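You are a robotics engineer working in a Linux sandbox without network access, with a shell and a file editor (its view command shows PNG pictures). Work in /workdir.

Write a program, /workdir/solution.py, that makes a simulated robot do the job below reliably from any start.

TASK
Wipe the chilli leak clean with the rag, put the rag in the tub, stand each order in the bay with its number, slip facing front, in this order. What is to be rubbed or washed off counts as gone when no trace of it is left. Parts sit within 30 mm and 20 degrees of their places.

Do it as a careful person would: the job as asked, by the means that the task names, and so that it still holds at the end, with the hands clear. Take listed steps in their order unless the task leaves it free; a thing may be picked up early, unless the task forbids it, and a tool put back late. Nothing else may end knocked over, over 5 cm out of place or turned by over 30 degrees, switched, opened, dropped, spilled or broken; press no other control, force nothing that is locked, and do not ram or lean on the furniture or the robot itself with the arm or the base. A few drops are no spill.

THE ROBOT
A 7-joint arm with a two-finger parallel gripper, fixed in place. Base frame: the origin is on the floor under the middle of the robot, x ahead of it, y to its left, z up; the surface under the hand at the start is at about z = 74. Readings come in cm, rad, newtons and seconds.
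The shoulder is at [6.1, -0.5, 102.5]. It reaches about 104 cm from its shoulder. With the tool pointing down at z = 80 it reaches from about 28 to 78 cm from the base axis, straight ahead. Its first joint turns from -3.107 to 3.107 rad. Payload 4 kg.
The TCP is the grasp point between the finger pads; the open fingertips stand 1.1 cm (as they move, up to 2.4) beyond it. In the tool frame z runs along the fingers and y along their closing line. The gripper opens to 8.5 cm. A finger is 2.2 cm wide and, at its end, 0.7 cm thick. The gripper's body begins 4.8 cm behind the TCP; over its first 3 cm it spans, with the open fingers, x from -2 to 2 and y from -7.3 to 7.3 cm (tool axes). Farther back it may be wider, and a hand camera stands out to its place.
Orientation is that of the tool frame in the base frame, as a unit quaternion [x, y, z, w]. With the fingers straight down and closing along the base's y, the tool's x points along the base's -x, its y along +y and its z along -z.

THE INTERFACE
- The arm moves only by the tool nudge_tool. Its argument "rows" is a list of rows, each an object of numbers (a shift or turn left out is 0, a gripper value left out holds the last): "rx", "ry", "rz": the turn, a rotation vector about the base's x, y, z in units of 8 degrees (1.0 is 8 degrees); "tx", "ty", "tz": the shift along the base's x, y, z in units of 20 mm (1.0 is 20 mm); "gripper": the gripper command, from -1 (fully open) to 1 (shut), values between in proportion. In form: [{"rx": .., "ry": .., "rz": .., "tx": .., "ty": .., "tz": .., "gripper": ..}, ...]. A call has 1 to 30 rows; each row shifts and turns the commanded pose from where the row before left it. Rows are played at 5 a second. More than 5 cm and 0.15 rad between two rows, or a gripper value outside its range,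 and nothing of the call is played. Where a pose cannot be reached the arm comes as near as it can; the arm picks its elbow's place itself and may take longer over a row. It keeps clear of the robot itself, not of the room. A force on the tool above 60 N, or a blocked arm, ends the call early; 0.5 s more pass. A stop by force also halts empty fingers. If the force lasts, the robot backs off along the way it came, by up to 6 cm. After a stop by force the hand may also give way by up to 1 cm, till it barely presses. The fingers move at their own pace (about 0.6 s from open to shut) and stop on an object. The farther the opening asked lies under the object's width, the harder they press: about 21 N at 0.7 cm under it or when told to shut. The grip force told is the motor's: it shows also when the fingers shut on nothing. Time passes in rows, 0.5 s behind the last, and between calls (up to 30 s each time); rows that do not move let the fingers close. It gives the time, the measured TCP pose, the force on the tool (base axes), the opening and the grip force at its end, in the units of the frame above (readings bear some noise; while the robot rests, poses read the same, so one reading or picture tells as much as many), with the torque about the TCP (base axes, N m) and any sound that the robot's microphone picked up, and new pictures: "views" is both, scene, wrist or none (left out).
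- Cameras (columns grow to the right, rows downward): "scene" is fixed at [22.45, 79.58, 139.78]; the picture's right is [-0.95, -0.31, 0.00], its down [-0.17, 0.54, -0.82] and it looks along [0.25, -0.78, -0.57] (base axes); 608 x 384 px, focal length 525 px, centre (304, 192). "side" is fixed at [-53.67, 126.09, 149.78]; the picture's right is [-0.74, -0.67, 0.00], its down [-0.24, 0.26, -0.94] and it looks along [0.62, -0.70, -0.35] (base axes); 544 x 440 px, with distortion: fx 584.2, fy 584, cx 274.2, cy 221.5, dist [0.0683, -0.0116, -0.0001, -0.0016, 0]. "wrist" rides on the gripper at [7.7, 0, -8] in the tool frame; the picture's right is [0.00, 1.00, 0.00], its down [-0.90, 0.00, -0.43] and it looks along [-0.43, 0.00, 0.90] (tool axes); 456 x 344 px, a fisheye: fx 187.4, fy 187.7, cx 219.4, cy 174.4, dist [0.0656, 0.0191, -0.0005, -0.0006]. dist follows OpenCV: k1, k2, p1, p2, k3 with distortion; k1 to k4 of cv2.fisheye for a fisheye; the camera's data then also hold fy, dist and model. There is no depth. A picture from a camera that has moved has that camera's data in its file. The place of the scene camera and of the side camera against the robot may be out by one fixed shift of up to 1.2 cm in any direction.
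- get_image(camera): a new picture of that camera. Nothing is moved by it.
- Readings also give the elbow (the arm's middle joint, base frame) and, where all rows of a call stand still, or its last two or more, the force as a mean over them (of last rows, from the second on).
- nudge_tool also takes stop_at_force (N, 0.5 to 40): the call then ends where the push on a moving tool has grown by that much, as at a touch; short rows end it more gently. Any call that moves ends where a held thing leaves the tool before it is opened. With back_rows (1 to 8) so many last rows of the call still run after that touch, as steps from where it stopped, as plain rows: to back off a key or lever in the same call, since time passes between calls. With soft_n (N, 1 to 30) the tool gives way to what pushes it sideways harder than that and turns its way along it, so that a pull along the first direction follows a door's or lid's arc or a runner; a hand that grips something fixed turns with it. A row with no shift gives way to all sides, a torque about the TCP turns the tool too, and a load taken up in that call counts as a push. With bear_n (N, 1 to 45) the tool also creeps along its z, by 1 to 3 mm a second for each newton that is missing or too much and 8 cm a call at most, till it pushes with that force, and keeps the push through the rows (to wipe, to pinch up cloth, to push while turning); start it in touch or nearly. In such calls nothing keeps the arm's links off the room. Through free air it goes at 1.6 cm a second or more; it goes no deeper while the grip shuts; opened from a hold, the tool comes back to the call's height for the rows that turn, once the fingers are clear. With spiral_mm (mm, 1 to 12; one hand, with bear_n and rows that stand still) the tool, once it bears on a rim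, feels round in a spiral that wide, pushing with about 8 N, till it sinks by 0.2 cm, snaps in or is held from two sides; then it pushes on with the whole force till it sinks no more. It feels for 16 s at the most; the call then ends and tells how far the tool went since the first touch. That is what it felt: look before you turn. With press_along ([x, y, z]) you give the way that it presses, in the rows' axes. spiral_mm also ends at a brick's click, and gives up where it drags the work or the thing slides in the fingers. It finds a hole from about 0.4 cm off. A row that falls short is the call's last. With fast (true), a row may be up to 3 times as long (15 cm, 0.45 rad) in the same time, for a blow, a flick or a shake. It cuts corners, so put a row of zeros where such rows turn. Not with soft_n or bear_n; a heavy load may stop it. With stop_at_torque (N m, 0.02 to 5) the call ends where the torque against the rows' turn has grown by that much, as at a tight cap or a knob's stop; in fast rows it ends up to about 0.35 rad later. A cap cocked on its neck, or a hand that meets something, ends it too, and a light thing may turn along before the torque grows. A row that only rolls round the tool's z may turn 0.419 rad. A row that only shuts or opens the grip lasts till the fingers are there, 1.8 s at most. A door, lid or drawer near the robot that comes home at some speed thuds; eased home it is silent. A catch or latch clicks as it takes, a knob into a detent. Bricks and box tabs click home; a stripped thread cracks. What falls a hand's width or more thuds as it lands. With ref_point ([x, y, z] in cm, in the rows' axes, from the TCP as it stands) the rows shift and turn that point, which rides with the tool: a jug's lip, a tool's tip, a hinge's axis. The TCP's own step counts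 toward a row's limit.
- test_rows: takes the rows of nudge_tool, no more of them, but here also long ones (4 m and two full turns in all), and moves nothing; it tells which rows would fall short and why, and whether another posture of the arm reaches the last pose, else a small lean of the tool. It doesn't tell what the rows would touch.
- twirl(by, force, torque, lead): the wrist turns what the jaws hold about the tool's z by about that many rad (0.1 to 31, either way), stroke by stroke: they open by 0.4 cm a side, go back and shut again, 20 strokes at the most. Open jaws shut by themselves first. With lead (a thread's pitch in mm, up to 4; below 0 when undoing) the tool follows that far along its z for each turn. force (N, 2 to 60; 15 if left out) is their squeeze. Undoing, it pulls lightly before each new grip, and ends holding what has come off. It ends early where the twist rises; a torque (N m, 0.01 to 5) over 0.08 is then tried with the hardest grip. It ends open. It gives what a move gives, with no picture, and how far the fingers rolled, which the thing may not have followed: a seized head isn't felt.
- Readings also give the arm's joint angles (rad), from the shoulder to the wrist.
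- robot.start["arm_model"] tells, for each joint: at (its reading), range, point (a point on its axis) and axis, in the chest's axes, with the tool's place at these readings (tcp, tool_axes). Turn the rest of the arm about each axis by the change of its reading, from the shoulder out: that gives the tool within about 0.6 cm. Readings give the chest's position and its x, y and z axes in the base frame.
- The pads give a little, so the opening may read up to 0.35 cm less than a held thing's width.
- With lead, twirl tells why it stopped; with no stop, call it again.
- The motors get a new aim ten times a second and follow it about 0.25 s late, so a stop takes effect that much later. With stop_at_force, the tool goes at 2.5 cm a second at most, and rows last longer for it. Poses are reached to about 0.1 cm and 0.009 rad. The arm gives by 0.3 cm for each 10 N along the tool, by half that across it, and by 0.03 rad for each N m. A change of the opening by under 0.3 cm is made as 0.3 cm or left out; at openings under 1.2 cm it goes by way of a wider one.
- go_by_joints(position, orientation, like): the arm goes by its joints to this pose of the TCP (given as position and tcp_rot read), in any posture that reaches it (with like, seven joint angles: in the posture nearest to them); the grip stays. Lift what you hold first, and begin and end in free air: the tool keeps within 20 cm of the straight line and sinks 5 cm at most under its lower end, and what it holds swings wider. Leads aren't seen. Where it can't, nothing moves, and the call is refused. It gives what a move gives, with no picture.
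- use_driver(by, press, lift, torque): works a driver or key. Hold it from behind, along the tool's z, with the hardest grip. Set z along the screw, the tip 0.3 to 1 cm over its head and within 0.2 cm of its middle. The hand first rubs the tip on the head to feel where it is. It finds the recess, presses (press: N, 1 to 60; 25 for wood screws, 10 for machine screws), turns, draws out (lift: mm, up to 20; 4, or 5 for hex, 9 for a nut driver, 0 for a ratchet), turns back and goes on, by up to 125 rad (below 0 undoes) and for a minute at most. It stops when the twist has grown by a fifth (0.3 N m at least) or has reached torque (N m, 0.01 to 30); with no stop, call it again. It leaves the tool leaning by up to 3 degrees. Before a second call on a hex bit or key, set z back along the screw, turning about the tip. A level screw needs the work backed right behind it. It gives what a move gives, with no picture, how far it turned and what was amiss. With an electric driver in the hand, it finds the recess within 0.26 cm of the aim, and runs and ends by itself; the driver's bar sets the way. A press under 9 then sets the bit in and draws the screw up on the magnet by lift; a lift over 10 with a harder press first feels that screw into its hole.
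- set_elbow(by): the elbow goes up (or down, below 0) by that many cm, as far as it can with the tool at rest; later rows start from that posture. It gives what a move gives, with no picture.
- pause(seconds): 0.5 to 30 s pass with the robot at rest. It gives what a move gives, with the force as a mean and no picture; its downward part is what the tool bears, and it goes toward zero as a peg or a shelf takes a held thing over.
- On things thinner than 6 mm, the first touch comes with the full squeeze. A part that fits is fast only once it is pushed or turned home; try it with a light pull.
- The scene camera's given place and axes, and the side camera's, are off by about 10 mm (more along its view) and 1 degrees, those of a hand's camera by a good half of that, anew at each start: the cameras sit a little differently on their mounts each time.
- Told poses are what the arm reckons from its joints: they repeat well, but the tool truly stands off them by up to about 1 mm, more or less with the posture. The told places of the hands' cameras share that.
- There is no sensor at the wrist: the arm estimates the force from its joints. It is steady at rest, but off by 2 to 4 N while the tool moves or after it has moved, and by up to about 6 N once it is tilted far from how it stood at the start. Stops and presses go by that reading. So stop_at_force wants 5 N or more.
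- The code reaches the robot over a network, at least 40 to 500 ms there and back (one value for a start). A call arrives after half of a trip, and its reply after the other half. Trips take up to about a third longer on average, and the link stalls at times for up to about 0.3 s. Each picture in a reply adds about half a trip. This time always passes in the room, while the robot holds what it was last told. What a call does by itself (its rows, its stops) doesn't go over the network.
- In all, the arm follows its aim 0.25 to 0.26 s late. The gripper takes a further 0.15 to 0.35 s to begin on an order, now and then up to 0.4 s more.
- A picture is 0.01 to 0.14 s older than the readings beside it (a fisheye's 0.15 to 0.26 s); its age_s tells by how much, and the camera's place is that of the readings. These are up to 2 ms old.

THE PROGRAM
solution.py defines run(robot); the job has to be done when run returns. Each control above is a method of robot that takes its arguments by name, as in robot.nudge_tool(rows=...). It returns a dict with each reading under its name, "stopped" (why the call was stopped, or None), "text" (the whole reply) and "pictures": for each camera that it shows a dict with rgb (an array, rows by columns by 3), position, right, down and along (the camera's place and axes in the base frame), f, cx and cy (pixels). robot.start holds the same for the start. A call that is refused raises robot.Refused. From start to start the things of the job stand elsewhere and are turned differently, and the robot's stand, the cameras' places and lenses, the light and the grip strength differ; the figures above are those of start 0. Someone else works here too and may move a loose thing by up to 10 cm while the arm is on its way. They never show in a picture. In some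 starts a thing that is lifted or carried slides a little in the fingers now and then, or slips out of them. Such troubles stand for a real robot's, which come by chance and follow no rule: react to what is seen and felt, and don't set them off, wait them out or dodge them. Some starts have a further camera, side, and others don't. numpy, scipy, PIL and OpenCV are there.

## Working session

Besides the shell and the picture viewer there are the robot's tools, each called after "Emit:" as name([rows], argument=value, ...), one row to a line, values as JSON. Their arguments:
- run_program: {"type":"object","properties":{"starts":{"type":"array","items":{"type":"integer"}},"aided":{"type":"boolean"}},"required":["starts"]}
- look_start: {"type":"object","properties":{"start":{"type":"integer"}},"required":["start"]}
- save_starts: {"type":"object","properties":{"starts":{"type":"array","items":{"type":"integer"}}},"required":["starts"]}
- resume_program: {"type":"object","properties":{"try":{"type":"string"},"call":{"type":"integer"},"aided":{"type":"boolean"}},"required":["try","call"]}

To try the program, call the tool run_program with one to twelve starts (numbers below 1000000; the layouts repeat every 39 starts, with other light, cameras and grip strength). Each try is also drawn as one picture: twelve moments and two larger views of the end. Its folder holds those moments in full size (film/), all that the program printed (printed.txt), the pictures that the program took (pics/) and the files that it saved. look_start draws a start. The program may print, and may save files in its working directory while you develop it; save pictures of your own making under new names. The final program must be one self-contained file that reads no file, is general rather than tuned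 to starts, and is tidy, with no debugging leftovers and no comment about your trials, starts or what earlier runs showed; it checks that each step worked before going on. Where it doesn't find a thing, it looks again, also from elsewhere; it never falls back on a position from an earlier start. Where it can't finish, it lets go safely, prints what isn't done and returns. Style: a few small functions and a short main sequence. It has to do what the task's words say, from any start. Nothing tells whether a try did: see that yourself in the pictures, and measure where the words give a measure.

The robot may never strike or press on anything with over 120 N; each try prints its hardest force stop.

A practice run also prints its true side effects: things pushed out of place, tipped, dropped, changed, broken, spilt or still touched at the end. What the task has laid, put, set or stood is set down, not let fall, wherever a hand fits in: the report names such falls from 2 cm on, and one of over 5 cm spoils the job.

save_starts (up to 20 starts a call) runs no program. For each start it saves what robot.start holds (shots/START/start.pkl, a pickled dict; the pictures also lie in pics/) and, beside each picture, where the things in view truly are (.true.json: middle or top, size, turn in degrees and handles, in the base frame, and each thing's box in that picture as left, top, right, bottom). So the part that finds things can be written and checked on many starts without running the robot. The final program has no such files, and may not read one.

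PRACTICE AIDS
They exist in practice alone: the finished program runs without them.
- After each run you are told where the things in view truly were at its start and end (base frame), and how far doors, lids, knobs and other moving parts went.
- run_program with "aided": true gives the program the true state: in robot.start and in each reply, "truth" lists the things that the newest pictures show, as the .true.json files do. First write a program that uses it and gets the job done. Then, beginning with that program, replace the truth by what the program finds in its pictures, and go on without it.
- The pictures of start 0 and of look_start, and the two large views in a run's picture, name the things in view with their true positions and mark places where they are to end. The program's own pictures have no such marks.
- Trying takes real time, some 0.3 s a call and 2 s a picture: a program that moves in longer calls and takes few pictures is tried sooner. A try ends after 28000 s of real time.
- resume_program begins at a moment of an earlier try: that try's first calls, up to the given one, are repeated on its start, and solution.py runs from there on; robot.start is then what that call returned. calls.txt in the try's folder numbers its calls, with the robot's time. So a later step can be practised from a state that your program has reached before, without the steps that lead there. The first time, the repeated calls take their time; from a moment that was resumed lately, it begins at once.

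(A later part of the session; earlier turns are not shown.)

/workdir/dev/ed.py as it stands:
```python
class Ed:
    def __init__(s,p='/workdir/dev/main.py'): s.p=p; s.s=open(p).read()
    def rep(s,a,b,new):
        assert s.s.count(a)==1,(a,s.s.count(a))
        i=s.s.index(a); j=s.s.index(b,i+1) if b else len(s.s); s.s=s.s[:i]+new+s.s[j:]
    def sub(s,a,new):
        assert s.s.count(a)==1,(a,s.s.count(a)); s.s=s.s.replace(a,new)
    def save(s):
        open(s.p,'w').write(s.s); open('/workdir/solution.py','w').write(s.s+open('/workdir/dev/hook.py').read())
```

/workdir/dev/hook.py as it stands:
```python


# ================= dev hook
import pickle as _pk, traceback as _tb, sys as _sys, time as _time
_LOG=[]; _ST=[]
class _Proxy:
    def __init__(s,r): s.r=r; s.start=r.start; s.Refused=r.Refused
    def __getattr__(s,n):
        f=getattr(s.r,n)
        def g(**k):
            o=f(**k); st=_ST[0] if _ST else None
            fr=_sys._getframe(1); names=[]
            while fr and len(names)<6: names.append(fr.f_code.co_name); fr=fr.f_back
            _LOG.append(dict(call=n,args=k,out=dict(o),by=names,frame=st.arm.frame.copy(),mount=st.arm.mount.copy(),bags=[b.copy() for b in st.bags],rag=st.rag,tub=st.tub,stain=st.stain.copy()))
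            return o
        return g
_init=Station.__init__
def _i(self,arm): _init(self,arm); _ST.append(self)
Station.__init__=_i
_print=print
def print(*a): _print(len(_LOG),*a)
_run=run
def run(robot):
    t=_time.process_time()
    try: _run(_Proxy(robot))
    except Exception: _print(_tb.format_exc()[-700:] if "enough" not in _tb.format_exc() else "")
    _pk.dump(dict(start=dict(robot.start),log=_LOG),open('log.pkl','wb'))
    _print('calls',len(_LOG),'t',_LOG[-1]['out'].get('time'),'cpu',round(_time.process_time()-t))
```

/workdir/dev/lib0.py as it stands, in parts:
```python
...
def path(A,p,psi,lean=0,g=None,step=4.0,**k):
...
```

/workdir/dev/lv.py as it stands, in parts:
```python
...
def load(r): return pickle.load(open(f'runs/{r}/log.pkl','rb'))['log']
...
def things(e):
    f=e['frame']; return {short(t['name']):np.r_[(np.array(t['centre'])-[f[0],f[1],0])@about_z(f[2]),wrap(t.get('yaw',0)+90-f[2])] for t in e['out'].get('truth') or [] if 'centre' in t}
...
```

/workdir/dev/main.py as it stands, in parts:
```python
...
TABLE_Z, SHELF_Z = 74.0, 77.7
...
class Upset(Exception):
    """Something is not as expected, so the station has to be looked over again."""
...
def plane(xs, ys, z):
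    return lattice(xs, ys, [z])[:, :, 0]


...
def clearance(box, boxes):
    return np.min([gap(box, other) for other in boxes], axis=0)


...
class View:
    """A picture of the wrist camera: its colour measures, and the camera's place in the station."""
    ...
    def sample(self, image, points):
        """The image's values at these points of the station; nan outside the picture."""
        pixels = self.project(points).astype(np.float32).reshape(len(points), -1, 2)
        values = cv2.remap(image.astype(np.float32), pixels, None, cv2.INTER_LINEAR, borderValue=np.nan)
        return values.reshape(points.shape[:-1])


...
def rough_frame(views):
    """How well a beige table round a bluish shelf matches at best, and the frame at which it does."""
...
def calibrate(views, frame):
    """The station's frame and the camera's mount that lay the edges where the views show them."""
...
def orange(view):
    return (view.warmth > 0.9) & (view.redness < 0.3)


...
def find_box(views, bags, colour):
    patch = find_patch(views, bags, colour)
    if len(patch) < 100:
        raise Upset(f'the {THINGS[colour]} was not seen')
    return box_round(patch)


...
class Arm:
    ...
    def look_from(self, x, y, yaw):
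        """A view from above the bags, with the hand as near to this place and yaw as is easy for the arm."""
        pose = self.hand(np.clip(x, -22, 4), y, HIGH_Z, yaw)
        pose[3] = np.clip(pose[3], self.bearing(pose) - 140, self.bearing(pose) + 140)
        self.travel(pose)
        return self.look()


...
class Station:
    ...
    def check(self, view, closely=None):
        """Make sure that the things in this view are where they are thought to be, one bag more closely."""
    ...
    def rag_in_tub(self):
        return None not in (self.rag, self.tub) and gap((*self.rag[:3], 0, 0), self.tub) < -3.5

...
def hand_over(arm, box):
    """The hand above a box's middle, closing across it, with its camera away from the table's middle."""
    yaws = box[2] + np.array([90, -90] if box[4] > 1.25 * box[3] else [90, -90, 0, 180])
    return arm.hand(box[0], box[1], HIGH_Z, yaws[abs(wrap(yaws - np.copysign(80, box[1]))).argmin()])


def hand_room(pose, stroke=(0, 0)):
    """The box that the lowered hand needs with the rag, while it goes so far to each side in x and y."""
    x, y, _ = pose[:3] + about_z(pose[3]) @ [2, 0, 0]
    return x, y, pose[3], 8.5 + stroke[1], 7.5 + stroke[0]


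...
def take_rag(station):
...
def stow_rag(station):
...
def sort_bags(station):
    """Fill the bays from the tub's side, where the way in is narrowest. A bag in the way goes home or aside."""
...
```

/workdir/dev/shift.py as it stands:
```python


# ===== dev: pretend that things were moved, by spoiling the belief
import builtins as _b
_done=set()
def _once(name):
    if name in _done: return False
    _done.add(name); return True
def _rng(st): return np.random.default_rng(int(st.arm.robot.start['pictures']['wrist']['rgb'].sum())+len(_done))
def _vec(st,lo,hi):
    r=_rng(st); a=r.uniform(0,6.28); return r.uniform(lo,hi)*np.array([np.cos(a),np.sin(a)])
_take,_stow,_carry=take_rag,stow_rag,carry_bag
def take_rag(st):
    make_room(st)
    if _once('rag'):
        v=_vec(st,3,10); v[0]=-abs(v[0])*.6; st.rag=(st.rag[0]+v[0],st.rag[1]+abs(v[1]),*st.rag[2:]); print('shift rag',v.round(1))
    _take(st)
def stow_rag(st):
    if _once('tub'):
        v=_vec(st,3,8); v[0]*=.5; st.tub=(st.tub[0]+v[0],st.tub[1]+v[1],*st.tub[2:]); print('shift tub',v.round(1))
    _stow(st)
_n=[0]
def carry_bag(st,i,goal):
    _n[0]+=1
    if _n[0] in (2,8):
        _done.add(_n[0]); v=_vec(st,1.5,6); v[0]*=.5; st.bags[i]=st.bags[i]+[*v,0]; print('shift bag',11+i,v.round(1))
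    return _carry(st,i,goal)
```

View /workdir/runs/024_start4001/film.png

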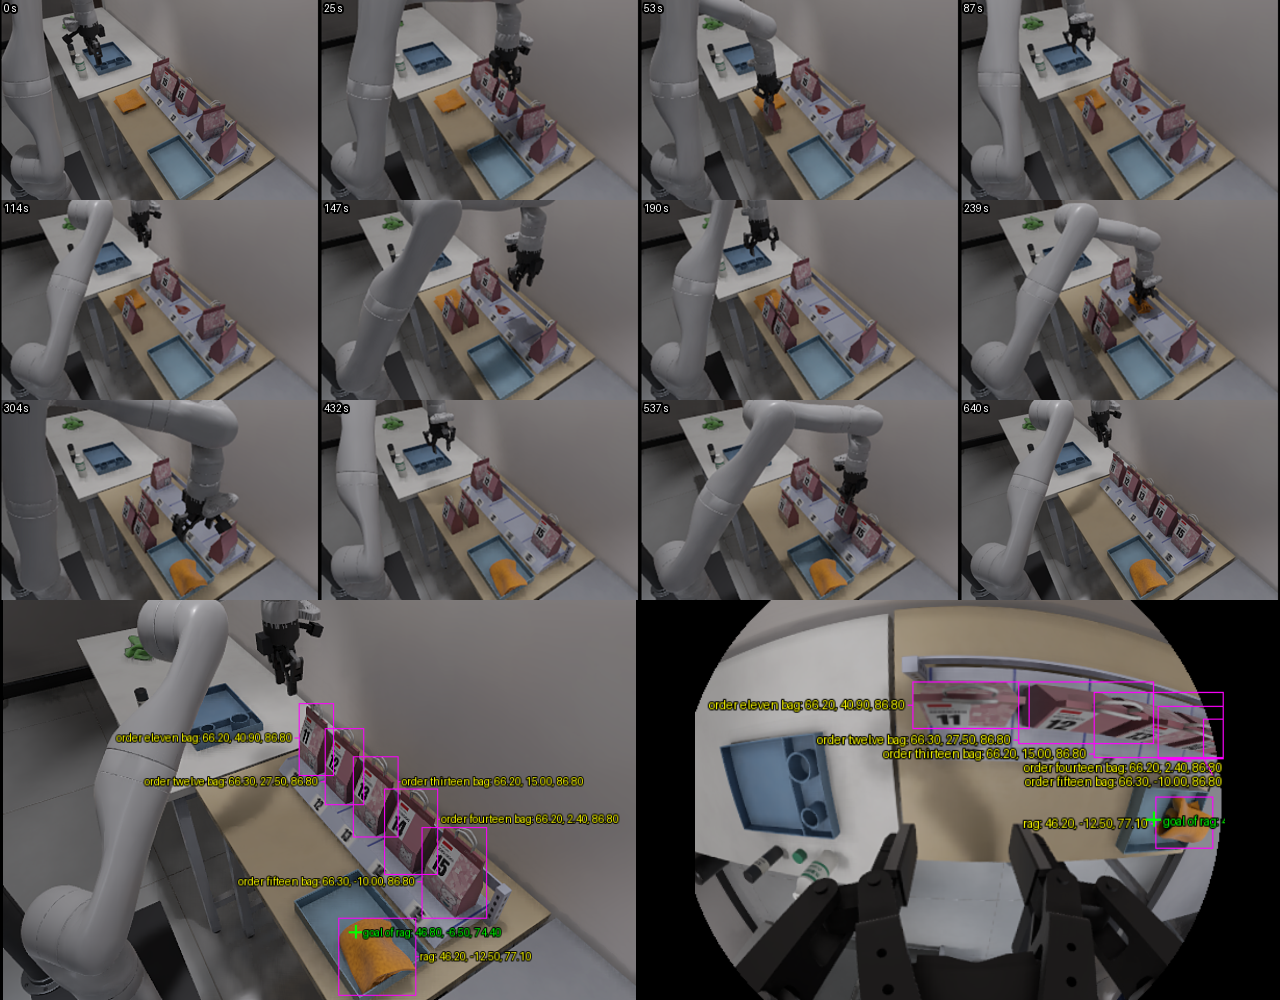

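```bash
cd /workdir; cat > dev/tub.py <<'E'
import sys,glob; sys.path.insert(0,'dev')
from lv import *
ims=[]
for p in sys.argv[1:]:
  for d in sorted(glob.glob(f'runs/{p}*'),key=lambda d:int(d.split('start')[1])):
    run=d[5:]; L=load(run)
    for i,e in enumerate(L):
        if e['call']=='get_image' and 'stow_rag' in e['by'] and 'look_from' in e['by']:
            v=View(e['out']['pictures']['wrist'],e['frame'],e['mount'],True)
            try: b=np.array(find_box([v],e['bags'],teal))
            except Upset as u: b=str(u)
            t=[things(x)['tub'] for x in L[:i] if 'tub' in things(x)][-1]
            print(run,i,'true',t[:2],'belief',np.array(e['tub']),'seen',b)
            im=e['out']['pictures']['wrist']['rgb'].copy(); im[~v.known]//=2; ims.append(im)
cv2.imwrite('/tmp/o.png',np.vstack([np.hstack(ims[:2]),np.hstack(ims[2:4])])[...,::-1])
E
python dev/tub.py 024 023 018
```

```text
024_start4001 127 true [-19.4 -21.4] belief [-20.6 -28.2 180.    7.8  11.2] seen [-19.5 -23.8 180.    7.5   8.8]
024_start4012 175 true [-19.5 -21.3] belief [-18.8 -18.4 180.    7.8  11.2] seen [-19.5 -17.8  90.    7.2   7.5]
024_start4023 161 true [-19.5 -21.3] belief [-17.3 -15.5 180.    7.8  11.2] seen [-19.5 -16.2  90.    5.8   7.5]
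024_start4034 146 true [-19.4 -21.6] belief [-18.4 -24.5 180.    7.8  11.2] seen [-19.2 -21.2 180.    7.8  10.8]
023_start3001 139 true [-19.7 -21.4] belief [-19.2 -21.7 180.    7.7  11.2] seen [-19.5 -19.5 180.    7.5   8.5]
023_start3002 100 true [-19.5 -21.6] belief [-19.2 -21.8 180.    7.8  11.2] seen [-19.5 -20.5 180.    7.5   9.5]
023_start3003 99 true [-19.4 -21.6] belief [-19.2 -21.5 180.    7.8  11.5] seen [-19.2 -19.8 180.    7.8   8.8]
023_start3004 101 true [-19.4 -21.6] belief [-19.5 -21.8 180.    7.5  11.2] seen [-19.2 -19.5 180.    7.8   9. ]
023_start3005 103 true [-19.4 -21.6] belief [-19.5 -21.5 180.    7.5  11.5] seen [-19.2 -19.5 180.    7.8   9. ]
023_start3006 100 true [-19.5 -21.5] belief [-19.2 -21.8 180.    7.8  11.2] seen [-19.5 -20.  180.    7.5   9.5]
023_start3007 100 true [-19.5 -21.7] belief [-19.2 -21.7 180.    7.7  11.2] seen [-19.2 -20.2   0.    7.8   9.2]
023_start3008 131 true [-19.4 -21.4] belief [-19.2 -21.8 180.    7.8  11.2] seen [-19.5 -20.  180.    7.5   9.5]
023_start3009 100 true [-19.5 -21.5] belief [-19.2 -21.5 180.    7.7  11.5] seen [-19.5 -19.8 180.    7.5   8.8]
023_start3010 133 true [-19.6 -21.5] belief [-19.2 -21.8 180.    7.8  11.2] seen [-19.5 -19.8 180.    7.5   9.2]
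018_start37 103 true [-19.5 -21.6] belief [-19.2 -21.5 180.    7.8  11.5] seen [-19.5 -19.8 180.    7.5   9.2]
018_start39 103 true [-19.5 -21.6] belief [-19.2 -21.5 180.    7.8  11.5] seen [-19.2 -19.8 180.    7.8   8.8]
018_start140 99 true [-19.4 -21.6] belief [-19.2 -21.8 180.    7.8  11.2] seen [-19.2 -19.8 180.    7.8   9.2]
018_start241 101 true [-19.4 -21.7] belief [-19.2 -21.8 180.    7.8  11.2] seen [-19.2 -19.8 180.    7.8   8.8]
018_start443 103 true [-19.5 -21.7] belief [-19.2 -21.8   0.    7.8  11.2] seen [-19.2 -19.2 180.    7.8   8.8]
018_start544 101 true [-19.6 -21.6] belief [-19.2 -21.5 180.    7.8  11.5] seen [-19.5 -19.5 180.    7.5   8.5]
018_start645 134 true [-19.4 -21.3] belief [-19.2 -21.8 180.    7.8  11.2] seen [-19.5 -20.5 180.    7.5  10. ]
018_start746 99 true [-19.4 -21.6] belief [-19.5 -21.5 180.    8.   11.5] seen [-19.2 -19.8 180.    7.8   8.8]
018_start847 99 true [-19.4 -21.6] belief [-19.2 -21.8 180.    7.8  11.2] seen [-19.2 -19.8 180.    7.8   8.8]
018_start948 165 true [-19.3 -21.7] belief [-19.2 -21.5 180.    7.8  11.5] seen [-19.  -20.  180.    7.5   9. ]
018_start948 267 true [-19.4 -21.4] belief [-19.2 -25.8  90.    7.2   7.8] seen [-19.5 -22.  180.    7.5  11. ]
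018_start1049 135 true [-19.5 -21.4] belief [-19.2 -21.8 180.    7.8  11.2] seen [-19.5 -20.  180.    7.5   9. ]
```

View /tmp/o.png

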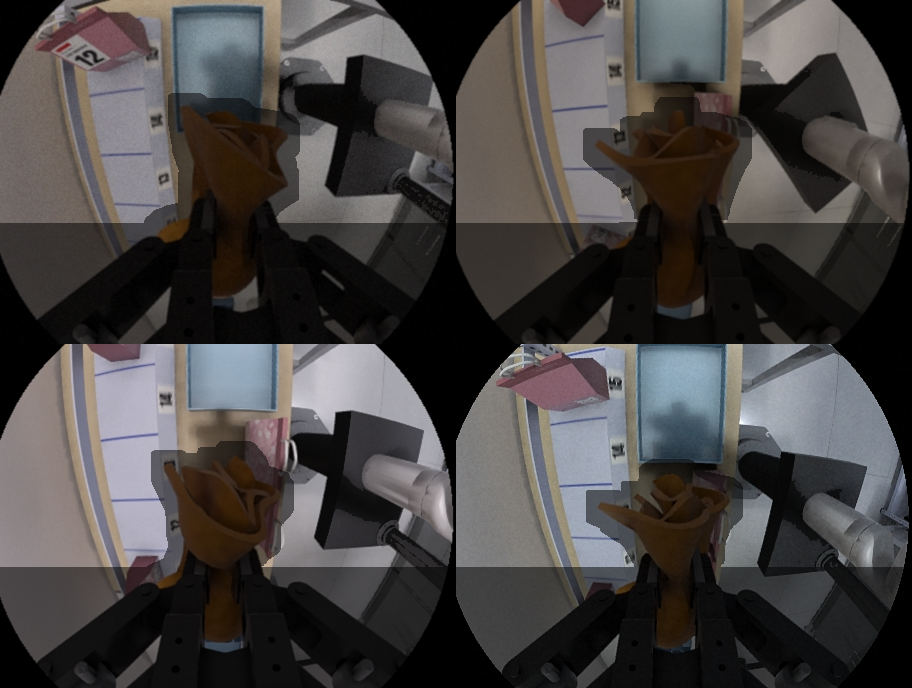

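```bash
cd /workdir; cat > /tmp/e.py <<'E'
import sys; sys.path.insert(0,'dev')
from ed import Ed
e=Ed()
e.rep("def stow_rag(station):","def sort_bags(station):",'''def stow_rag(station):
    arm = station.arm
    if not arm.holding:
        take_rag(station)
    sight_tub(station)
    if clearance(hand_room(hand_over(arm, station.tub)), map(footprint, station.bags)) < -1:
        raise Upset('a bag stands too near the tub')
    lay_rag(station, station.tub)
    if not station.rag_in_tub():
        raise Upset('the rag is not in the tub')


''')
e.sub("def lay_rag(station, box):",'''def sight_tub(station):
    """Measure the tub anew, strip by strip past the rag in the fingers, till it shows where it was last seen."""
    for _ in range(4):
        x, y, _, yaw, _ = hand_over(station.arm, station.tub)
        views = [station.arm.look_from(x, y - np.copysign(back, yaw), yaw) for back in (24, 15, 6)]
        station.tub = find_box(views, station.bags, teal)
        if np.hypot(station.tub[0] - x, station.tub[1] - y) < 1.5:
            return station.check(views[1])
    raise Upset('the tub could not be measured')


def lay_rag(station, box):''')
e.save()
E
python /tmp/e.py
sed -i 's/v=_vec(st,3,8); v\[0\]\*=.5;/v=_vec(st,6,10); v[0]*=.4;/; s/if _n\[0\] in (2,8):/if _n[0] in (7,):/' dev/shift.py
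cat dev/main.py dev/shift.py dev/hook.py > solution.py
```

```text
(no output)
```

Emit:
run_program(starts=[4001,4023,4045,4056], aided=true)

```text
start 4001: the program ran to its end; ended at 572 s after 267 calls; force stops 0; side effects: none; picture: runs/025_start4001/film.png
truly, at the start (base frame, cm): rag middle [47.0, 37.1, 75.2], its own corners [[42.5, 43.6, 74.3], [42.0, 42.5, 74.9], [39.8, 42.0, 74.3], [41.2, 43.1, 75.8]], 31% lying open; chilli leak middle [64.4, 16.2, 77.8], turned -90.0 degrees; tub top [46.8, -6.5, 74.4], turned -90.0 degrees; order eleven bag middle [66.0, -1.1, 86.8], turned 170.0 degrees; order twelve bag middle [63.5, -11.5, 86.8], turned -167.0 degrees; order thirteen bag middle [65.9, 37.6, 86.8], turned -176.0 degrees; order fourteen bag middle [66.1, 15.6, 86.8], turned -86.0 degrees; order fifteen bag middle [65.3, 27.7, 86.8], turned -86.0 degrees; cleaner bottle middle [33.5, 73.0, 81.0], turned 0.0 degrees
truly, at the end (base frame, cm): rag middle [47.1, -6.0, 76.6], its own corners [[46.2, -12.8, 75.6], [48.1, -12.1, 74.7], [50.8, -12.0, 74.7], [49.3, -13.0, 76.2]], 22% lying open; chilli leak middle [64.4, 16.2, 77.8], turned -90.0 degrees; tub top [46.8, -6.5, 74.4], turned -90.0 degrees; order eleven bag middle [66.2, 40.0, 86.8], turned -90.0 degrees; order twelve bag middle [66.3, 28.6, 86.8], turned -91.0 degrees; order thirteen bag middle [66.2, 14.6, 86.8], turned -90.0 degrees; order fourteen bag middle [66.2, 2.5, 86.8], turned -90.0 degrees; order fifteen bag middle [66.1, -10.1, 86.8], turned -90.0 degrees; tub middle [46.8, -6.5, 75.8], turned -90.0 degrees
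69 shift rag [-4.7 -0.9]
72 Looking again: the rag is not where it was
121 shift tub [-2.9 -4.7]
152 Looking again: order 12 is not where it should be
197 shift bag 13 [-1.  -4.7]
202 Looking again: order 13 is not where it should be
calls 267 t None cpu 17

start 4023: the program ran to its end; ended at 566 s after 273 calls; force stops 0; side effects: none; picture: runs/025_start4023/film.png
truly, at the start (base frame, cm): rag middle [42.0, 22.1, 75.2], its own corners [[37.5, 28.6, 74.3], [37.0, 27.5, 74.9], [34.8, 27.0, 74.3], [36.2, 28.1, 75.8]], 31% lying open; chilli leak middle [59.4, 1.2, 77.8], turned -90.0 degrees; tub top [41.8, -21.5, 74.4], turned -90.0 degrees; order eleven bag middle [60.0, -12.7, 86.8], turned -90.0 degrees; order twelve bag middle [60.2, -25.1, 86.8], turned -95.0 degrees; order thirteen bag middle [61.0, 25.0, 86.8], turned -87.0 degrees; order fourteen bag middle [60.4, -0.5, 86.8], turned -98.0 degrees; order fifteen bag middle [59.1, 13.1, 86.8], turned 166.0 degrees
truly, at the end (base frame, cm): rag middle [42.0, -21.2, 76.7], its own corners [[42.5, -28.1, 75.4], [43.4, -27.0, 74.7], [46.5, -26.7, 74.7], [44.4, -28.2, 76.1]], 23% lying open; chilli leak middle [59.4, 1.2, 77.8], turned -90.0 degrees; tub top [41.8, -21.5, 74.4], turned -90.0 degrees; order eleven bag middle [61.1, 25.0, 86.8], turned -90.0 degrees; order twelve bag middle [61.2, 12.6, 86.8], turned -90.0 degrees; order thirteen bag middle [61.2, -0.1, 86.8], turned -90.0 degrees; order fourteen bag middle [61.3, -12.5, 86.8], turned -90.0 degrees; order fifteen bag middle [61.4, -24.9, 86.8], turned -90.0 degrees; tub middle [41.8, -21.5, 75.8], turned -90.0 degrees
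69 shift rag [-5.2 -5. ]
72 Looking again: the rag is not where it was
121 shift tub [3.8 2.6]
178 shift bag 13 [1.4 4.6]
183 Looking again: order 13 is not where it should be
211 Looking again: stopped in row 20: the held thing left the tool; the commanded pose is now the measured one
calls 273 t None cpu 18

start 4045: the program ran to its end; ended at 447 s after 244 calls; force stops 0; side effects: none; picture: runs/025_start4045/film.png
truly, at the start (base frame, cm): rag middle [42.0, 37.1, 75.2], its own corners [[37.5, 43.6, 74.3], [37.0, 42.5, 74.9], [34.8, 42.0, 74.3], [36.2, 43.1, 75.8]], 31% lying open; chilli leak middle [59.4, 16.2, 77.8], turned -90.0 degrees; tub top [41.8, -6.5, 74.4], turned -90.0 degrees; order eleven bag middle [61.6, 1.6, 86.8], turned -91.0 degrees; order twelve bag middle [59.2, -10.8, 86.8], turned 171.0 degrees; order thirteen bag middle [63.2, 40.9, 86.8], turned -90.0 degrees; order fourteen bag middle [61.0, 15.0, 86.8], turned -93.0 degrees; order fifteen bag middle [59.8, 26.5, 86.8], turned -86.0 degrees; tub middle [41.8, -6.5, 75.8], turned -90.0 degrees
truly, at the end (base frame, cm): rag middle [42.2, -6.1, 76.5], its own corners [[41.7, -13.1, 75.6], [42.9, -12.0, 74.7], [46.8, -11.0, 74.7], [45.6, -13.0, 75.8]], 22% lying open; chilli leak middle [59.4, 16.2, 77.8], turned -90.0 degrees; tub top [41.8, -6.5, 74.4], turned -90.0 degrees; order eleven bag middle [61.2, 39.9, 86.8], turned -90.0 degrees; order twelve bag middle [61.1, 27.0, 86.8], turned -90.0 degrees; order thirteen bag middle [61.2, 15.0, 86.8], turned -90.0 degrees; order fourteen bag middle [61.3, 2.4, 86.8], turned -90.0 degrees; order fifteen bag middle [61.1, -10.2, 86.8], turned -90.0 degrees
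69 shift rag [-0.2  5.4]
72 Looking again: the rag is not where it was
119 shift tub [ 2.6 -5.3]
176 shift bag 13 [-2.2 -0.4]
181 Looking again: order 13 is not where it should be
calls 244 t None cpu 15

start 4056: the program ran to its end; ended at 459 s after 241 calls; force stops 0; side effects: none; picture: runs/025_start4056/film.png
truly, at the start (base frame, cm): rag middle [42.0, 32.1, 75.2], its own corners [[37.5, 38.6, 74.3], [37.0, 37.4, 74.9], [34.8, 36.9, 74.3], [36.2, 38.1, 75.8]], 31% lying open; chilli leak middle [59.4, 11.2, 77.8], turned -90.0 degrees; tub top [41.8, -11.5, 74.4], turned -90.0 degrees; order eleven bag middle [60.9, -4.4, 86.8], turned -86.0 degrees; order twelve bag middle [59.5, -16.6, 86.8], turned -27.0 degrees; order thirteen bag middle [61.8, 32.4, 86.8], turned -89.0 degrees; order fourteen bag middle [59.5, 7.6, 86.8], turned -169.0 degrees; order fifteen bag middle [60.4, 18.1, 86.8], turned -87.0 degrees; tub middle [41.8, -11.5, 75.8], turned -90.0 degrees
truly, at the end (base frame, cm): rag middle [42.7, -11.2, 76.8], its own corners [[44.1, -17.6, 75.2], [44.7, -16.7, 75.3], [44.4, -16.6, 74.7], [46.8, -17.6, 76.3]], 22% lying open; chilli leak middle [59.4, 11.2, 77.8], turned -90.0 degrees; tub top [41.8, -11.5, 74.4], turned -90.0 degrees; order eleven bag middle [61.3, 35.2, 86.8], turned -90.0 degrees; order twelve bag middle [61.2, 23.2, 86.8], turned -90.0 degrees; order thirteen bag middle [61.3, 10.0, 86.8], turned -90.0 degrees; order fourteen bag middle [61.3, -2.5, 86.8], turned -90.0 degrees; order fifteen bag middle [61.4, -15.1, 86.8], turned -90.0 degrees; tub middle [41.8, -11.5, 75.8], turned -90.0 degrees
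73 shift rag [-3.   1.2]
102 shift tub [-1.1  6.9]
159 shift bag 14 [-1.8 -4.5]
164 Looking again: order 14 is not where it should be
calls 241 t None cpu 12
```

```bash
cd /workdir; cp dev/main.py dev/main_v3.py; cp dev/main.py solution.py; python - <<'E'
import ast,re,collections
s=open('solution.py').read(); t=ast.parse(s)
names=collections.Counter(re.findall(r'[A-Za-z_]\w*',s))
defs=[n.name for n in ast.walk(t) if isinstance(n,(ast.FunctionDef,ast.ClassDef))]+[x.id for n in t.body if isinstance(n,ast.Assign) for tg in n.targets for x in ast.walk(tg) if isinstance(x,ast.Name)]
print('unused:',[d for d in defs if names[d]<2])
print('longest fn:',sorted([(n.end_lineno-n.lineno+1,n.name) for n in ast.walk(t) if isinstance(n,ast.FunctionDef)])[-4:], 'max line',max(map(len,s.splitlines())),'lines',len(s.splitlines()))
print([w for w in ('truth','open(','pickle','imwrite','trial') if w in s])
E
```

```text
unused: ['run']
longest fn: [(20, 'calibrate'), (22, 'right_bag'), (23, 'plan_carry'), (27, 'carry_bag')] max line 137 lines 963
[]
```

Emit:
run_program(starts=[50001,50102,50203,50304,50405,50506,50607,50708,50809,50910,51011,51112])

```text
start 50001: the program ran to its end; ended at 428 s after 201 calls; force stops 0; side effects: none; picture: runs/026_start50001/film.png
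truly, at the start (base frame, cm): rag middle [52.0, 22.1, 75.2], its own corners [[47.5, 28.6, 74.3], [47.0, 27.4, 74.9], [44.8, 26.9, 74.3], [46.2, 28.1, 75.8]], 31% lying open; chilli leak middle [69.4, 1.2, 77.8], turned -90.0 degrees; tub top [51.8, -21.5, 74.4], turned -90.0 degrees; order eleven bag middle [68.9, -13.2, 86.8], turned 154.0 degrees; order twelve bag middle [71.0, -25.0, 86.8], turned -95.0 degrees; order thirteen bag middle [71.0, 25.9, 86.8], turned 101.0 degrees; order fourteen bag middle [70.2, -1.1, 86.8], turned 58.0 degrees; order fifteen bag middle [71.0, 12.5, 86.8], turned -85.0 degrees; tub middle [51.8, -21.5, 75.8], turned -90.0 degrees
truly, at the end (base frame, cm): rag middle [52.4, -21.2, 76.7], its own corners [[52.0, -28.0, 75.1], [53.0, -26.9, 74.7], [55.9, -26.2, 74.7], [55.8, -28.0, 76.0]], 22% lying open; chilli leak middle [69.4, 1.2, 77.8], turned -90.0 degrees; tub top [51.8, -21.5, 74.4], turned -90.0 degrees; order eleven bag middle [71.3, 25.2, 86.8], turned -90.0 degrees; order twelve bag middle [71.3, 12.4, 86.8], turned -90.0 degrees; order thirteen bag middle [71.3, 0.5, 86.8], turned -90.0 degrees; order fourteen bag middle [71.3, -11.9, 86.8], turned -90.0 degrees; order fifteen bag middle [71.2, -24.9, 86.8], turned -90.0 degrees

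start 50102: the program ran to its end; ended at 425 s after 195 calls; force stops 0; side effects: none; picture: runs/026_start50102/film.png
truly, at the start (base frame, cm): rag middle [45.3, -7.1, 75.2], its own corners [[46.7, 0.8, 74.3], [45.6, 0.3, 74.9], [43.7, 1.5, 74.3], [45.5, 1.3, 75.8]], 31% lying open; chilli leak middle [42.9, -34.1, 77.8], turned -135.0 degrees; tub top [14.4, -37.7, 74.4], turned -135.0 degrees; order eleven bag middle [35.9, -46.4, 86.8], turned 50.0 degrees; order twelve bag middle [25.3, -53.7, 86.8], turned -142.0 degrees; order thirteen bag middle [61.1, -20.0, 86.8], turned -133.0 degrees; order fourteen bag middle [42.9, -36.6, 86.8], turned -140.0 degrees; order fifteen bag middle [52.0, -27.2, 86.8], turned -130.0 degrees
truly, at the end (base frame, cm): rag middle [14.2, -37.8, 76.9], its own corners [[10.4, -42.9, 75.8], [11.3, -42.5, 74.7], [13.3, -44.1, 74.7], [12.6, -44.7, 76.0]], 18% lying open; chilli leak middle [42.9, -34.1, 77.8], turned -135.0 degrees; tub top [14.4, -37.7, 74.4], turned -135.0 degrees; order eleven bag middle [61.1, -18.6, 86.8], turned -135.0 degrees; order twelve bag middle [52.1, -27.5, 86.8], turned -135.0 degrees; order thirteen bag middle [43.1, -36.4, 86.8], turned -135.0 degrees; order fourteen bag middle [33.9, -45.4, 86.8], turned -135.0 degrees; order fifteen bag middle [25.4, -54.0, 86.8], turned -135.0 degrees

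start 50203: the program ran to its end; ended at 497 s after 241 calls; force stops 0; side effects: none; picture: runs/026_start50203/film.png
truly, at the start (base frame, cm): rag middle [37.0, 37.1, 75.2], its own corners [[32.5, 43.6, 74.3], [32.0, 42.4, 74.9], [29.8, 41.9, 74.3], [31.2, 43.1, 75.8]], 31% lying open; chilli leak middle [54.4, 16.2, 77.8], turned -90.0 degrees; tub top [36.8, -6.5, 74.4], turned -90.0 degrees; order eleven bag middle [57.1, 3.8, 86.8], turned -88.0 degrees; order twelve bag middle [56.0, -10.0, 86.8], turned -95.0 degrees; order thirteen bag middle [54.9, 37.6, 86.8], turned -168.0 degrees; order fourteen bag middle [56.4, 15.4, 86.8], turned -96.0 degrees; order fifteen bag middle [56.0, 27.5, 86.8], turned -85.0 degrees
truly, at the end (base frame, cm): rag middle [37.1, -6.7, 77.0], its own corners [[37.8, -12.3, 76.7], [38.7, -12.3, 74.7], [41.2, -11.9, 74.7], [41.2, -12.5, 76.7]], 18% lying open; chilli leak middle [54.4, 16.2, 77.8], turned -90.0 degrees; tub top [36.8, -6.5, 74.4], turned -90.0 degrees; order eleven bag middle [56.2, 40.0, 86.8], turned -91.0 degrees; order twelve bag middle [56.1, 27.6, 86.8], turned -90.0 degrees; order thirteen bag middle [56.2, 14.5, 86.8], turned -90.0 degrees; order fourteen bag middle [56.2, 2.3, 86.8], turned -90.0 degrees; order fifteen bag middle [56.2, -10.1, 86.8], turned -90.0 degrees; tub middle [36.8, -6.5, 75.8], turned -90.0 degrees
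Looking again: order 11 is not where it should be

start 50304: the program ran to its end; ended at 492 s after 235 calls; force stops 0; side effects: none; picture: runs/026_start50304/film.png
truly, at the start (base frame, cm): rag middle [47.0, 32.1, 75.2], its own corners [[42.5, 38.6, 74.3], [42.0, 37.4, 74.9], [39.8, 36.9, 74.3], [41.2, 38.1, 75.8]], 31% lying open; chilli leak middle [64.4, 11.2, 77.8], turned -90.0 degrees; tub top [46.8, -11.5, 74.4], turned -90.0 degrees; order eleven bag middle [64.7, -5.3, 86.8], turned -134.0 degrees; order twelve bag middle [65.1, -17.2, 86.8], turned 165.0 degrees; order thirteen bag middle [62.7, 32.9, 86.8], turned -58.0 degrees; order fourteen bag middle [65.6, 7.7, 86.8], turned -27.0 degrees; order fifteen bag middle [66.0, 19.2, 86.8], turned -79.0 degrees; tub middle [46.8, -11.5, 75.8], turned -90.0 degrees
truly, at the end (base frame, cm): rag middle [47.1, -11.2, 76.6], its own corners [[47.2, -18.2, 75.5], [48.8, -16.7, 75.8], [52.0, -15.8, 74.7], [50.9, -17.9, 76.9]], 22% lying open; chilli leak middle [64.4, 11.2, 77.8], turned -90.0 degrees; tub top [46.8, -11.5, 74.4], turned -90.0 degrees; order eleven bag middle [66.2, 34.8, 86.8], turned -89.0 degrees; order twelve bag middle [66.4, 22.3, 86.8], turned -90.0 degrees; order thirteen bag middle [66.2, 10.0, 86.8], turned -90.0 degrees; order fourteen bag middle [66.3, -2.7, 86.8], turned -90.0 degrees; order fifteen bag middle [66.2, -15.1, 86.8], turned -90.0 degrees; tub middle [46.8, -11.5, 75.8], turned -90.0 degrees
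Looking again: stopped in row 24: the held thing left the tool; the commanded pose is now the measured one

start 50405: the program ran to its end; ended at 391 s after 194 calls; force stops 0; side effects: none; picture: runs/026_start50405/film.png
truly, at the start (base frame, cm): rag middle [42.0, 22.1, 75.2], its own corners [[37.5, 28.6, 74.3], [37.0, 27.5, 74.9], [34.8, 27.0, 74.3], [36.2, 28.1, 75.8]], 31% lying open; tub top [41.8, -21.5, 74.4], turned -90.0 degrees; order eleven bag middle [61.1, -13.1, 86.8], turned -95.0 degrees; order twelve bag middle [59.4, -24.1, 86.8], turned 6.0 degrees; order thirteen bag middle [61.8, 25.0, 86.8], turned -89.0 degrees; order fourteen bag middle [58.3, -0.1, 86.8], turned -32.0 degrees; order fifteen bag middle [61.1, 11.9, 86.8], turned -85.0 degrees; tub middle [41.8, -21.5, 75.8], turned -90.0 degrees
truly, at the end (base frame, cm): rag middle [41.9, -21.1, 76.8], its own corners [[42.6, -28.0, 75.4], [43.8, -27.0, 74.7], [46.4, -26.3, 74.7], [44.3, -28.3, 76.5]], 22% lying open; tub top [41.8, -21.5, 74.4], turned -90.0 degrees; order eleven bag middle [61.3, 25.0, 86.8], turned -90.0 degrees; order twelve bag middle [61.4, 13.2, 86.8], turned -90.0 degrees; order thirteen bag middle [61.3, -0.2, 86.8], turned -90.0 degrees; order fourteen bag middle [61.2, -12.3, 86.8], turned -90.0 degrees; order fifteen bag middle [61.4, -25.0, 86.8], turned -90.0 degrees

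start 50506: the program ran to its end; ended at 429 s after 201 calls; force stops 0; side effects: none; picture: runs/026_start50506/film.png
truly, at the start (base frame, cm): rag middle [52.0, 17.1, 75.2], its own corners [[47.5, 23.6, 74.3], [47.0, 22.4, 74.9], [44.8, 21.9, 74.3], [46.2, 23.1, 75.8]], 31% lying open; chilli leak middle [69.4, -3.8, 77.8], turned -90.0 degrees; tub top [51.8, -26.5, 74.4], turned -90.0 degrees; order eleven bag middle [69.8, -16.2, 86.8], turned 14.0 degrees; order twelve bag middle [67.4, -28.1, 86.8], turned 170.0 degrees; order thirteen bag middle [71.2, 18.9, 86.8], turned -84.0 degrees; order fourteen bag middle [71.1, -6.7, 86.8], turned 162.0 degrees; order fifteen bag middle [71.3, 3.8, 86.8], turned -89.0 degrees; tub middle [51.8, -26.5, 75.8], turned -90.0 degrees
truly, at the end (base frame, cm): rag middle [52.4, -26.2, 76.7], its own corners [[53.3, -32.0, 74.7], [53.7, -31.3, 74.7], [56.6, -30.6, 74.7], [56.0, -32.1, 75.3]], 18% lying open; chilli leak middle [69.4, -3.8, 77.8], turned -90.0 degrees; tub top [51.8, -26.5, 74.4], turned -90.0 degrees; order eleven bag middle [70.1, 20.5, 86.8], turned -88.0 degrees; order twelve bag middle [71.2, 7.0, 86.8], turned -89.0 degrees; order thirteen bag middle [71.3, -5.3, 86.8], turned -90.0 degrees; order fourteen bag middle [71.3, -17.6, 86.8], turned -90.0 degrees; order fifteen bag middle [71.3, -30.1, 86.8], turned -90.0 degrees
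Looking again: order 11 is not where it should be

start 50607: the program ran to its end; ended at 430 s after 200 calls; force stops 0; side effects: none; picture: runs/026_start50607/film.png
truly, at the start (base frame, cm): rag middle [52.0, 17.1, 75.2], its own corners [[47.5, 23.6, 74.3], [47.0, 22.5, 74.9], [44.8, 22.0, 74.3], [46.2, 23.1, 75.8]], 31% lying open; chilli leak middle [69.4, -3.8, 77.8], turned -90.0 degrees; tub top [51.8, -26.5, 74.4], turned -90.0 degrees; order eleven bag middle [70.0, -20.1, 86.8], turned -84.0 degrees; order twelve bag middle [68.3, -32.0, 86.8], turned -98.0 degrees; order thirteen bag middle [68.4, 19.5, 86.8], turned 175.0 degrees; order fourteen bag middle [71.3, -1.0, 86.8], turned -89.0 degrees; order fifteen bag middle [68.3, 10.1, 86.8], turned -173.0 degrees; cleaner bottle middle [38.5, 53.0, 81.0], turned 0.0 degrees
truly, at the end (base frame, cm): rag middle [51.8, -26.7, 76.6], its own corners [[51.7, -33.2, 74.8], [53.5, -32.8, 74.8], [55.7, -32.4, 74.7], [53.8, -33.7, 76.0]], 23% lying open; chilli leak middle [69.4, -3.8, 77.8], turned -90.0 degrees; tub top [51.8, -26.5, 74.4], turned -90.0 degrees; order eleven bag middle [71.3, 19.8, 86.8], turned -90.0 degrees; order twelve bag middle [71.3, 7.4, 86.8], turned -90.0 degrees; order thirteen bag middle [71.3, -5.3, 86.8], turned -90.0 degrees; order fourteen bag middle [71.4, -18.0, 86.8], turned -90.0 degrees; order fifteen bag middle [71.3, -30.4, 86.8], turned -90.0 degrees

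start 50708: the program ran to its end; ended at 418 s after 199 calls; force stops 0; side effects: none; picture: runs/026_start50708/film.png
truly, at the start (base frame, cm): rag middle [52.0, 22.1, 75.2], its own corners [[47.5, 28.6, 74.3], [47.0, 27.5, 74.9], [44.8, 27.0, 74.3], [46.2, 28.1, 75.8]], 31% lying open; chilli leak middle [69.4, 1.2, 77.8], turned -90.0 degrees; tub top [51.8, -21.5, 74.4], turned -90.0 degrees; order eleven bag middle [70.8, -12.4, 86.8], turned -87.0 degrees; order twelve bag middle [69.6, -24.2, 86.8], turned 42.0 degrees; order thirteen bag middle [70.4, 29.4, 86.8], turned -77.0 degrees; order fourteen bag middle [69.8, 3.2, 86.8], turned -36.0 degrees; order fifteen bag middle [70.0, 15.3, 86.8], turned -103.0 degrees
truly, at the end (base frame, cm): rag middle [51.8, -21.4, 76.7], its own corners [[51.7, -28.5, 75.9], [53.6, -27.3, 74.7], [56.0, -26.6, 74.7], [54.1, -28.2, 75.9]], 20% lying open; chilli leak middle [69.4, 1.2, 77.8], turned -90.0 degrees; tub top [51.8, -21.5, 74.4], turned -90.0 degrees; order eleven bag middle [71.2, 25.0, 86.8], turned -90.0 degrees; order twelve bag middle [71.3, 13.1, 86.8], turned -90.0 degrees; order thirteen bag middle [71.0, 0.1, 86.8], turned -90.0 degrees; order fourteen bag middle [71.1, -12.4, 86.8], turned -90.0 degrees; order fifteen bag middle [71.1, -25.0, 86.8], turned -90.0 degrees

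start 50809: the program ran to its end; ended at 439 s after 196 calls; force stops 0; side effects: none; picture: runs/026_start50809/film.png
truly, at the start (base frame, cm): rag middle [47.0, 32.1, 75.2], its own corners [[42.5, 38.6, 74.3], [42.0, 37.5, 74.9], [39.8, 37.0, 74.3], [41.2, 38.1, 75.8]], 31% lying open; chilli leak middle [64.4, 11.2, 77.8], turned -90.0 degrees; tub top [46.8, -11.5, 74.4], turned -90.0 degrees; order eleven bag middle [65.3, -2.9, 86.8], turned -90.0 degrees; order twelve bag middle [65.1, -14.3, 86.8], turned 96.0 degrees; order thirteen bag middle [65.2, 34.2, 86.8], turned -89.0 degrees; order fourteen bag middle [66.8, 9.6, 86.8], turned -97.0 degrees; order fifteen bag middle [66.1, 21.7, 86.8], turned -78.0 degrees; tub middle [46.8, -11.5, 75.8], turned -90.0 degrees; box lid middle [52.7, -62.0, 77.4], turned -90.0 degrees
truly, at the end (base frame, cm): rag middle [47.3, -11.1, 76.6], its own corners [[46.4, -18.1, 76.0], [48.0, -17.1, 74.7], [50.8, -17.0, 74.7], [50.0, -17.7, 76.0]], 20% lying open; chilli leak middle [64.4, 11.2, 77.8], turned -90.0 degrees; tub top [46.8, -11.5, 74.4], turned -90.0 degrees; order eleven bag middle [66.3, 34.9, 86.8], turned -90.0 degrees; order twelve bag middle [66.3, 22.8, 86.8], turned -90.0 degrees; order thirteen bag middle [66.2, 9.6, 86.8], turned -90.0 degrees; order fourteen bag middle [66.2, -2.6, 86.8], turned -90.0 degrees; order fifteen bag middle [66.3, -15.0, 86.8], turned -91.0 degrees

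start 50910: the program ran to its end; ended at 388 s after 194 calls; force stops 0; side effects: none; picture: runs/026_start50910/film.png
truly, at the start (base frame, cm): rag middle [48.8, -10.6, 75.2], its own corners [[50.2, -2.8, 74.3], [49.1, -3.2, 74.9], [47.2, -2.0, 74.3], [49.0, -2.2, 75.8]], 31% lying open; chilli leak middle [46.4, -37.6, 77.8], turned -135.0 degrees; tub top [17.9, -41.2, 74.4], turned -135.0 degrees; order eleven bag middle [38.7, -46.7, 86.8], turned -136.0 degrees; order twelve bag middle [31.8, -55.4, 86.8], turned 135.0 degrees; order thirteen bag middle [64.3, -21.9, 86.8], turned -132.0 degrees; order fourteen bag middle [47.9, -39.1, 86.8], turned -143.0 degrees; order fifteen bag middle [56.3, -30.3, 86.8], turned -128.0 degrees
truly, at the end (base frame, cm): rag middle [17.8, -41.5, 76.7], its own corners [[13.7, -46.9, 74.8], [15.7, -47.4, 74.7], [17.6, -48.8, 74.7], [15.0, -48.3, 75.7]], 21% lying open; chilli leak middle [46.4, -37.6, 77.8], turned -135.0 degrees; tub top [17.9, -41.2, 74.4], turned -135.0 degrees; order eleven bag middle [64.3, -22.5, 86.8], turned -135.0 degrees; order twelve bag middle [55.4, -31.4, 86.8], turned -135.0 degrees; order thirteen bag middle [46.6, -40.2, 86.8], turned -135.0 degrees; order fourteen bag middle [37.7, -49.0, 86.8], turned -135.0 degrees; order fifteen bag middle [29.0, -57.7, 86.8], turned -135.0 degrees

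start 51011: the program ran to its end; ended at 479 s after 230 calls; force stops 0; side effects: none; picture: runs/026_start51011/film.png
truly, at the start (base frame, cm): rag middle [52.0, 32.1, 75.2], its own corners [[47.5, 38.6, 74.3], [47.0, 37.4, 74.9], [44.8, 36.9, 74.3], [46.2, 38.1, 75.8]], 31% lying open; chilli leak middle [69.4, 11.2, 77.8], turned -90.0 degrees; tub top [51.8, -11.5, 74.4], turned -90.0 degrees; order eleven bag middle [71.6, -2.1, 86.8], turned -93.0 degrees; order twelve bag middle [71.6, -16.0, 86.8], turned -79.0 degrees; order thirteen bag middle [70.7, 33.3, 86.8], turned -94.0 degrees; order fourteen bag middle [71.0, 10.0, 86.8], turned -93.0 degrees; order fifteen bag middle [70.1, 21.8, 86.8], turned -85.0 degrees
truly, at the end (base frame, cm): rag middle [51.4, -11.3, 76.6], its own corners [[51.9, -17.9, 75.2], [53.6, -17.1, 74.7], [55.6, -17.2, 74.7], [54.1, -18.2, 75.7]], 22% lying open; chilli leak middle [69.4, 11.2, 77.8], turned -90.0 degrees; tub top [51.8, -11.5, 74.4], turned -90.0 degrees; order eleven bag middle [71.4, 35.2, 86.8], turned -91.0 degrees; order twelve bag middle [71.3, 22.8, 86.8], turned -90.0 degrees; order thirteen bag middle [71.3, 9.5, 86.8], turned -90.0 degrees; order fourteen bag middle [71.4, -2.7, 86.8], turned -90.0 degrees; order fifteen bag middle [71.3, -15.3, 86.8], turned -90.0 degrees; tub middle [51.8, -11.5, 75.8], turned -90.0 degrees
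Looking again: order 11 is not where it should be

start 51112: the program ran to its end; ended at 440 s after 198 calls; force stops 0; side effects: none; picture: runs/026_start51112/film.png
truly, at the start (base frame, cm): rag middle [42.0, 27.1, 75.2], its own corners [[37.5, 33.6, 74.3], [37.0, 32.5, 74.9], [34.8, 32.0, 74.3], [36.2, 33.1, 75.8]], 31% lying open; chilli leak middle [59.4, 6.2, 77.8], turned -90.0 degrees; tub top [41.8, -16.5, 74.4], turned -90.0 degrees; order eleven bag middle [60.8, -6.6, 86.8], turned -81.0 degrees; order twelve bag middle [61.0, -21.5, 86.8], turned 82.0 degrees; order thirteen bag middle [58.7, 28.6, 86.8], turned 24.0 degrees; order fourteen bag middle [61.0, 5.0, 86.8], turned -93.0 degrees; order fifteen bag middle [59.4, 16.2, 86.8], turned 24.0 degrees; tub middle [41.8, -16.5, 75.8], turned -90.0 degrees
truly, at the end (base frame, cm): rag middle [41.8, -15.9, 76.8], its own corners [[43.4, -22.1, 74.7], [43.7, -20.8, 74.7], [46.6, -20.7, 74.7], [44.6, -22.6, 75.6]], 19% lying open; chilli leak middle [59.4, 6.2, 77.8], turned -90.0 degrees; tub top [41.8, -16.5, 74.4], turned -90.0 degrees; order eleven bag middle [61.1, 30.1, 86.8], turned -90.0 degrees; order twelve bag middle [61.0, 17.9, 86.8], turned -90.0 degrees; order thirteen bag middle [61.1, 5.5, 86.8], turned -90.0 degrees; order fourteen bag middle [61.2, -7.6, 86.8], turned -90.0 degrees; order fifteen bag middle [61.2, -19.6, 86.8], turned -90.0 degrees
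```

```bash
cd /workdir; ls runs/026_start50001; ls runs/026_start50001/pics | head -8; ls runs/026_start50001/pics | wc -l; cat runs/026_start50001/pics/$(ls runs/026_start50001/pics | grep wrist.json | sed -n 12p); sed -n 95,100p runs/026_start50001/calls.txt | cut -c1-200; cat dev/clean2.py
```

```text
calls.txt
film
film.png
pics
printed.txt
solution.py
000_scene.json
000_scene.png
000_side.json
000_side.png
000_wrist.json
000_wrist.png
002_wrist.json
002_wrist.png
116
{"position": [49.27, 0.53, 111.94], "right": [-1.0, -0.0043, -0.0034], "down": [-0.0053, 0.8997, 0.4364], "along": [0.0013, 0.4364, -0.8997], "f": 187.4, "cx": 219.4, "cy": 174.4, "fy": 187.7, "dist": [0.0656, 0.0191, -0.0005, -0.0006], "model": "fisheye", "age_s": 0.228}95 195.4 s nudge_tool
96 197.4 s nudge_tool
97 200.4 s nudge_tool
98 207.0 s nudge_tool
99 213.6 s nudge_tool
100 220.2 s nudge_tool
# best view of the leak zone after the last rub, contrast-stretched: clean2.py PREFIX
import sys,glob; sys.path.insert(0,'dev')
from lv import *
from PIL import Image
cells=plane(np.arange(6,-8,-.1),np.arange(9,-7,-.1),SHELF_Z); core=plane(np.arange(-5,3,.5),np.arange(-3,7,.5),SHELF_Z); tiles=[]
def tile(e,label):
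    v=View(e['out']['pictures']['wrist'],e['frame'],e['mount'])
    im=np.nan_to_num(np.stack([v.sample(v.picture['rgb'][...,c],cells) for c in range(3)],-1)); med=np.median(im[30:110,30:130].reshape(-1,3),0)
    im=((im/med-1)*2.2*170+170).clip(0,255).astype(np.uint8).copy(); cv2.putText(im,label,(2,12),0,.4,(255,255,0),1); return im
for d in sorted(glob.glob(f'runs/{sys.argv[1]}*'),key=lambda d:int(d.split('start')[1])):
    L=load(d[5:]); last=max([i for i,e in enumerate(L) if 'rub' in e['by']],default=0); sc=[]
    for i,e in enumerate(L):
        if i>last and e['call']=='get_image':
            v=View(e['out']['pictures']['wrist'],e['frame'],e['mount'],True)
            free=v.known&(cv2.dilate(draw(v,e['bags']),np.ones((9,9)))==0)
            sc.append((np.nan_to_num(v.sample(free,core)).mean()-np.linalg.norm(v.eye-[0,2,SHELF_Z])/500,i))
    tiles+=[tile(L[i],d.split('start')[1]+':'+str(i)) for s,i in sorted(sc)[::-1][:2]]
while len(tiles)%8: tiles.append(tiles[0]*0)
Image.fromarray(np.vstack([np.hstack(tiles[k:k+8]) for k in range(0,len(tiles),8)])).save('/tmp/o.png')
```

```bash
cd /workdir; cat > dev/clean3.py <<'E'
# unaided runs: the leak zone before and after, from the saved pictures
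import sys,glob,json; sys.path.insert(0,'dev')
from main import *
from PIL import Image
cells=plane(np.arange(6,-8,-.1),np.arange(9,-7,-.1),SHELF_Z); core=plane(np.arange(-5,3,.5),np.arange(-3,7,.5),SHELF_Z); tiles=[]
def pic(p):
    d={k:(np.array(v) if isinstance(v,list) else v) for k,v in json.load(open(p[:-3]+'json')).items()}; d['rgb']=np.array(Image.open(p).convert('RGB')); return d
def tile(v,label):
    im=np.nan_to_num(np.stack([v.sample(v.picture['rgb'][...,c],cells) for c in range(3)],-1)); med=np.percentile(im[10:120].reshape(-1,3),65,axis=0)
    im=((im/med-1)*2.2*170+170).clip(0,255).astype(np.uint8).copy(); cv2.putText(im,label,(2,12),0,.4,(255,255,0),1); return im
for d in sorted(glob.glob(f'runs/{sys.argv[1]}*'),key=lambda d:int(d.split('start')[1])):
    F=sorted(glob.glob(d+'/pics/*_wrist.png')); P=[pic(p) for p in F]; z=np.zeros(6)
    frame=rough_frame([View(p,np.zeros(3),z) for p in P[:6]])[1]
    frame,mount=calibrate([View(p,np.array(frame),z) for p in P[2:10]],np.array(frame))
    V=[View(p,frame,mount,True) for p in P]
    held=[i for i,v in enumerate(V) if orange(v)[200:260,190:250].mean()>.3 and abs(v.eye[1])<12]
    first,last=held[0],held[-1]
    def score(v):
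        ok=v.known&(v.redness<.05)&(v.grey>.55*np.percentile(v.grey,75))
        return np.nan_to_num(v.sample(ok,core)).mean()-np.linalg.norm(v.eye-[0,2,SHELF_Z])/200
    before=max(range(10,first),key=lambda i:np.nan_to_num(V[i].sample(V[i].known&(V[i].redness<.05),plane(np.arange(-6,5,.5),np.arange(-8,10,.5),SHELF_Z))).mean()-np.linalg.norm(V[i].eye-[0,2,SHELF_Z])/200)
    after=sorted(range(last+3,len(V)),key=lambda i:-score(V[i]))[:3]
    tiles+=[tile(V[i],d.split('start')[1]+':'+F[i].split('/')[-1][:3]) for i in [before]+after]
while len(tiles)%8: tiles.append(tiles[0]*0)
Image.fromarray(np.vstack([np.hstack(tiles[k:k+8]) for k in range(0,len(tiles),8)])).save('/tmp/o.png')
E
time python dev/clean3.py 026
```

```text
Traceback (most recent call last):
  File "/workdir/dev/clean3.py", line 17, in <module>
    first,last=held[0],held[-1]
               ~~~~^^^
IndexError: list index out of range

real	0m2.086s
user	0m2.008s
sys	0m0.181s
```

View /tmp/o.png

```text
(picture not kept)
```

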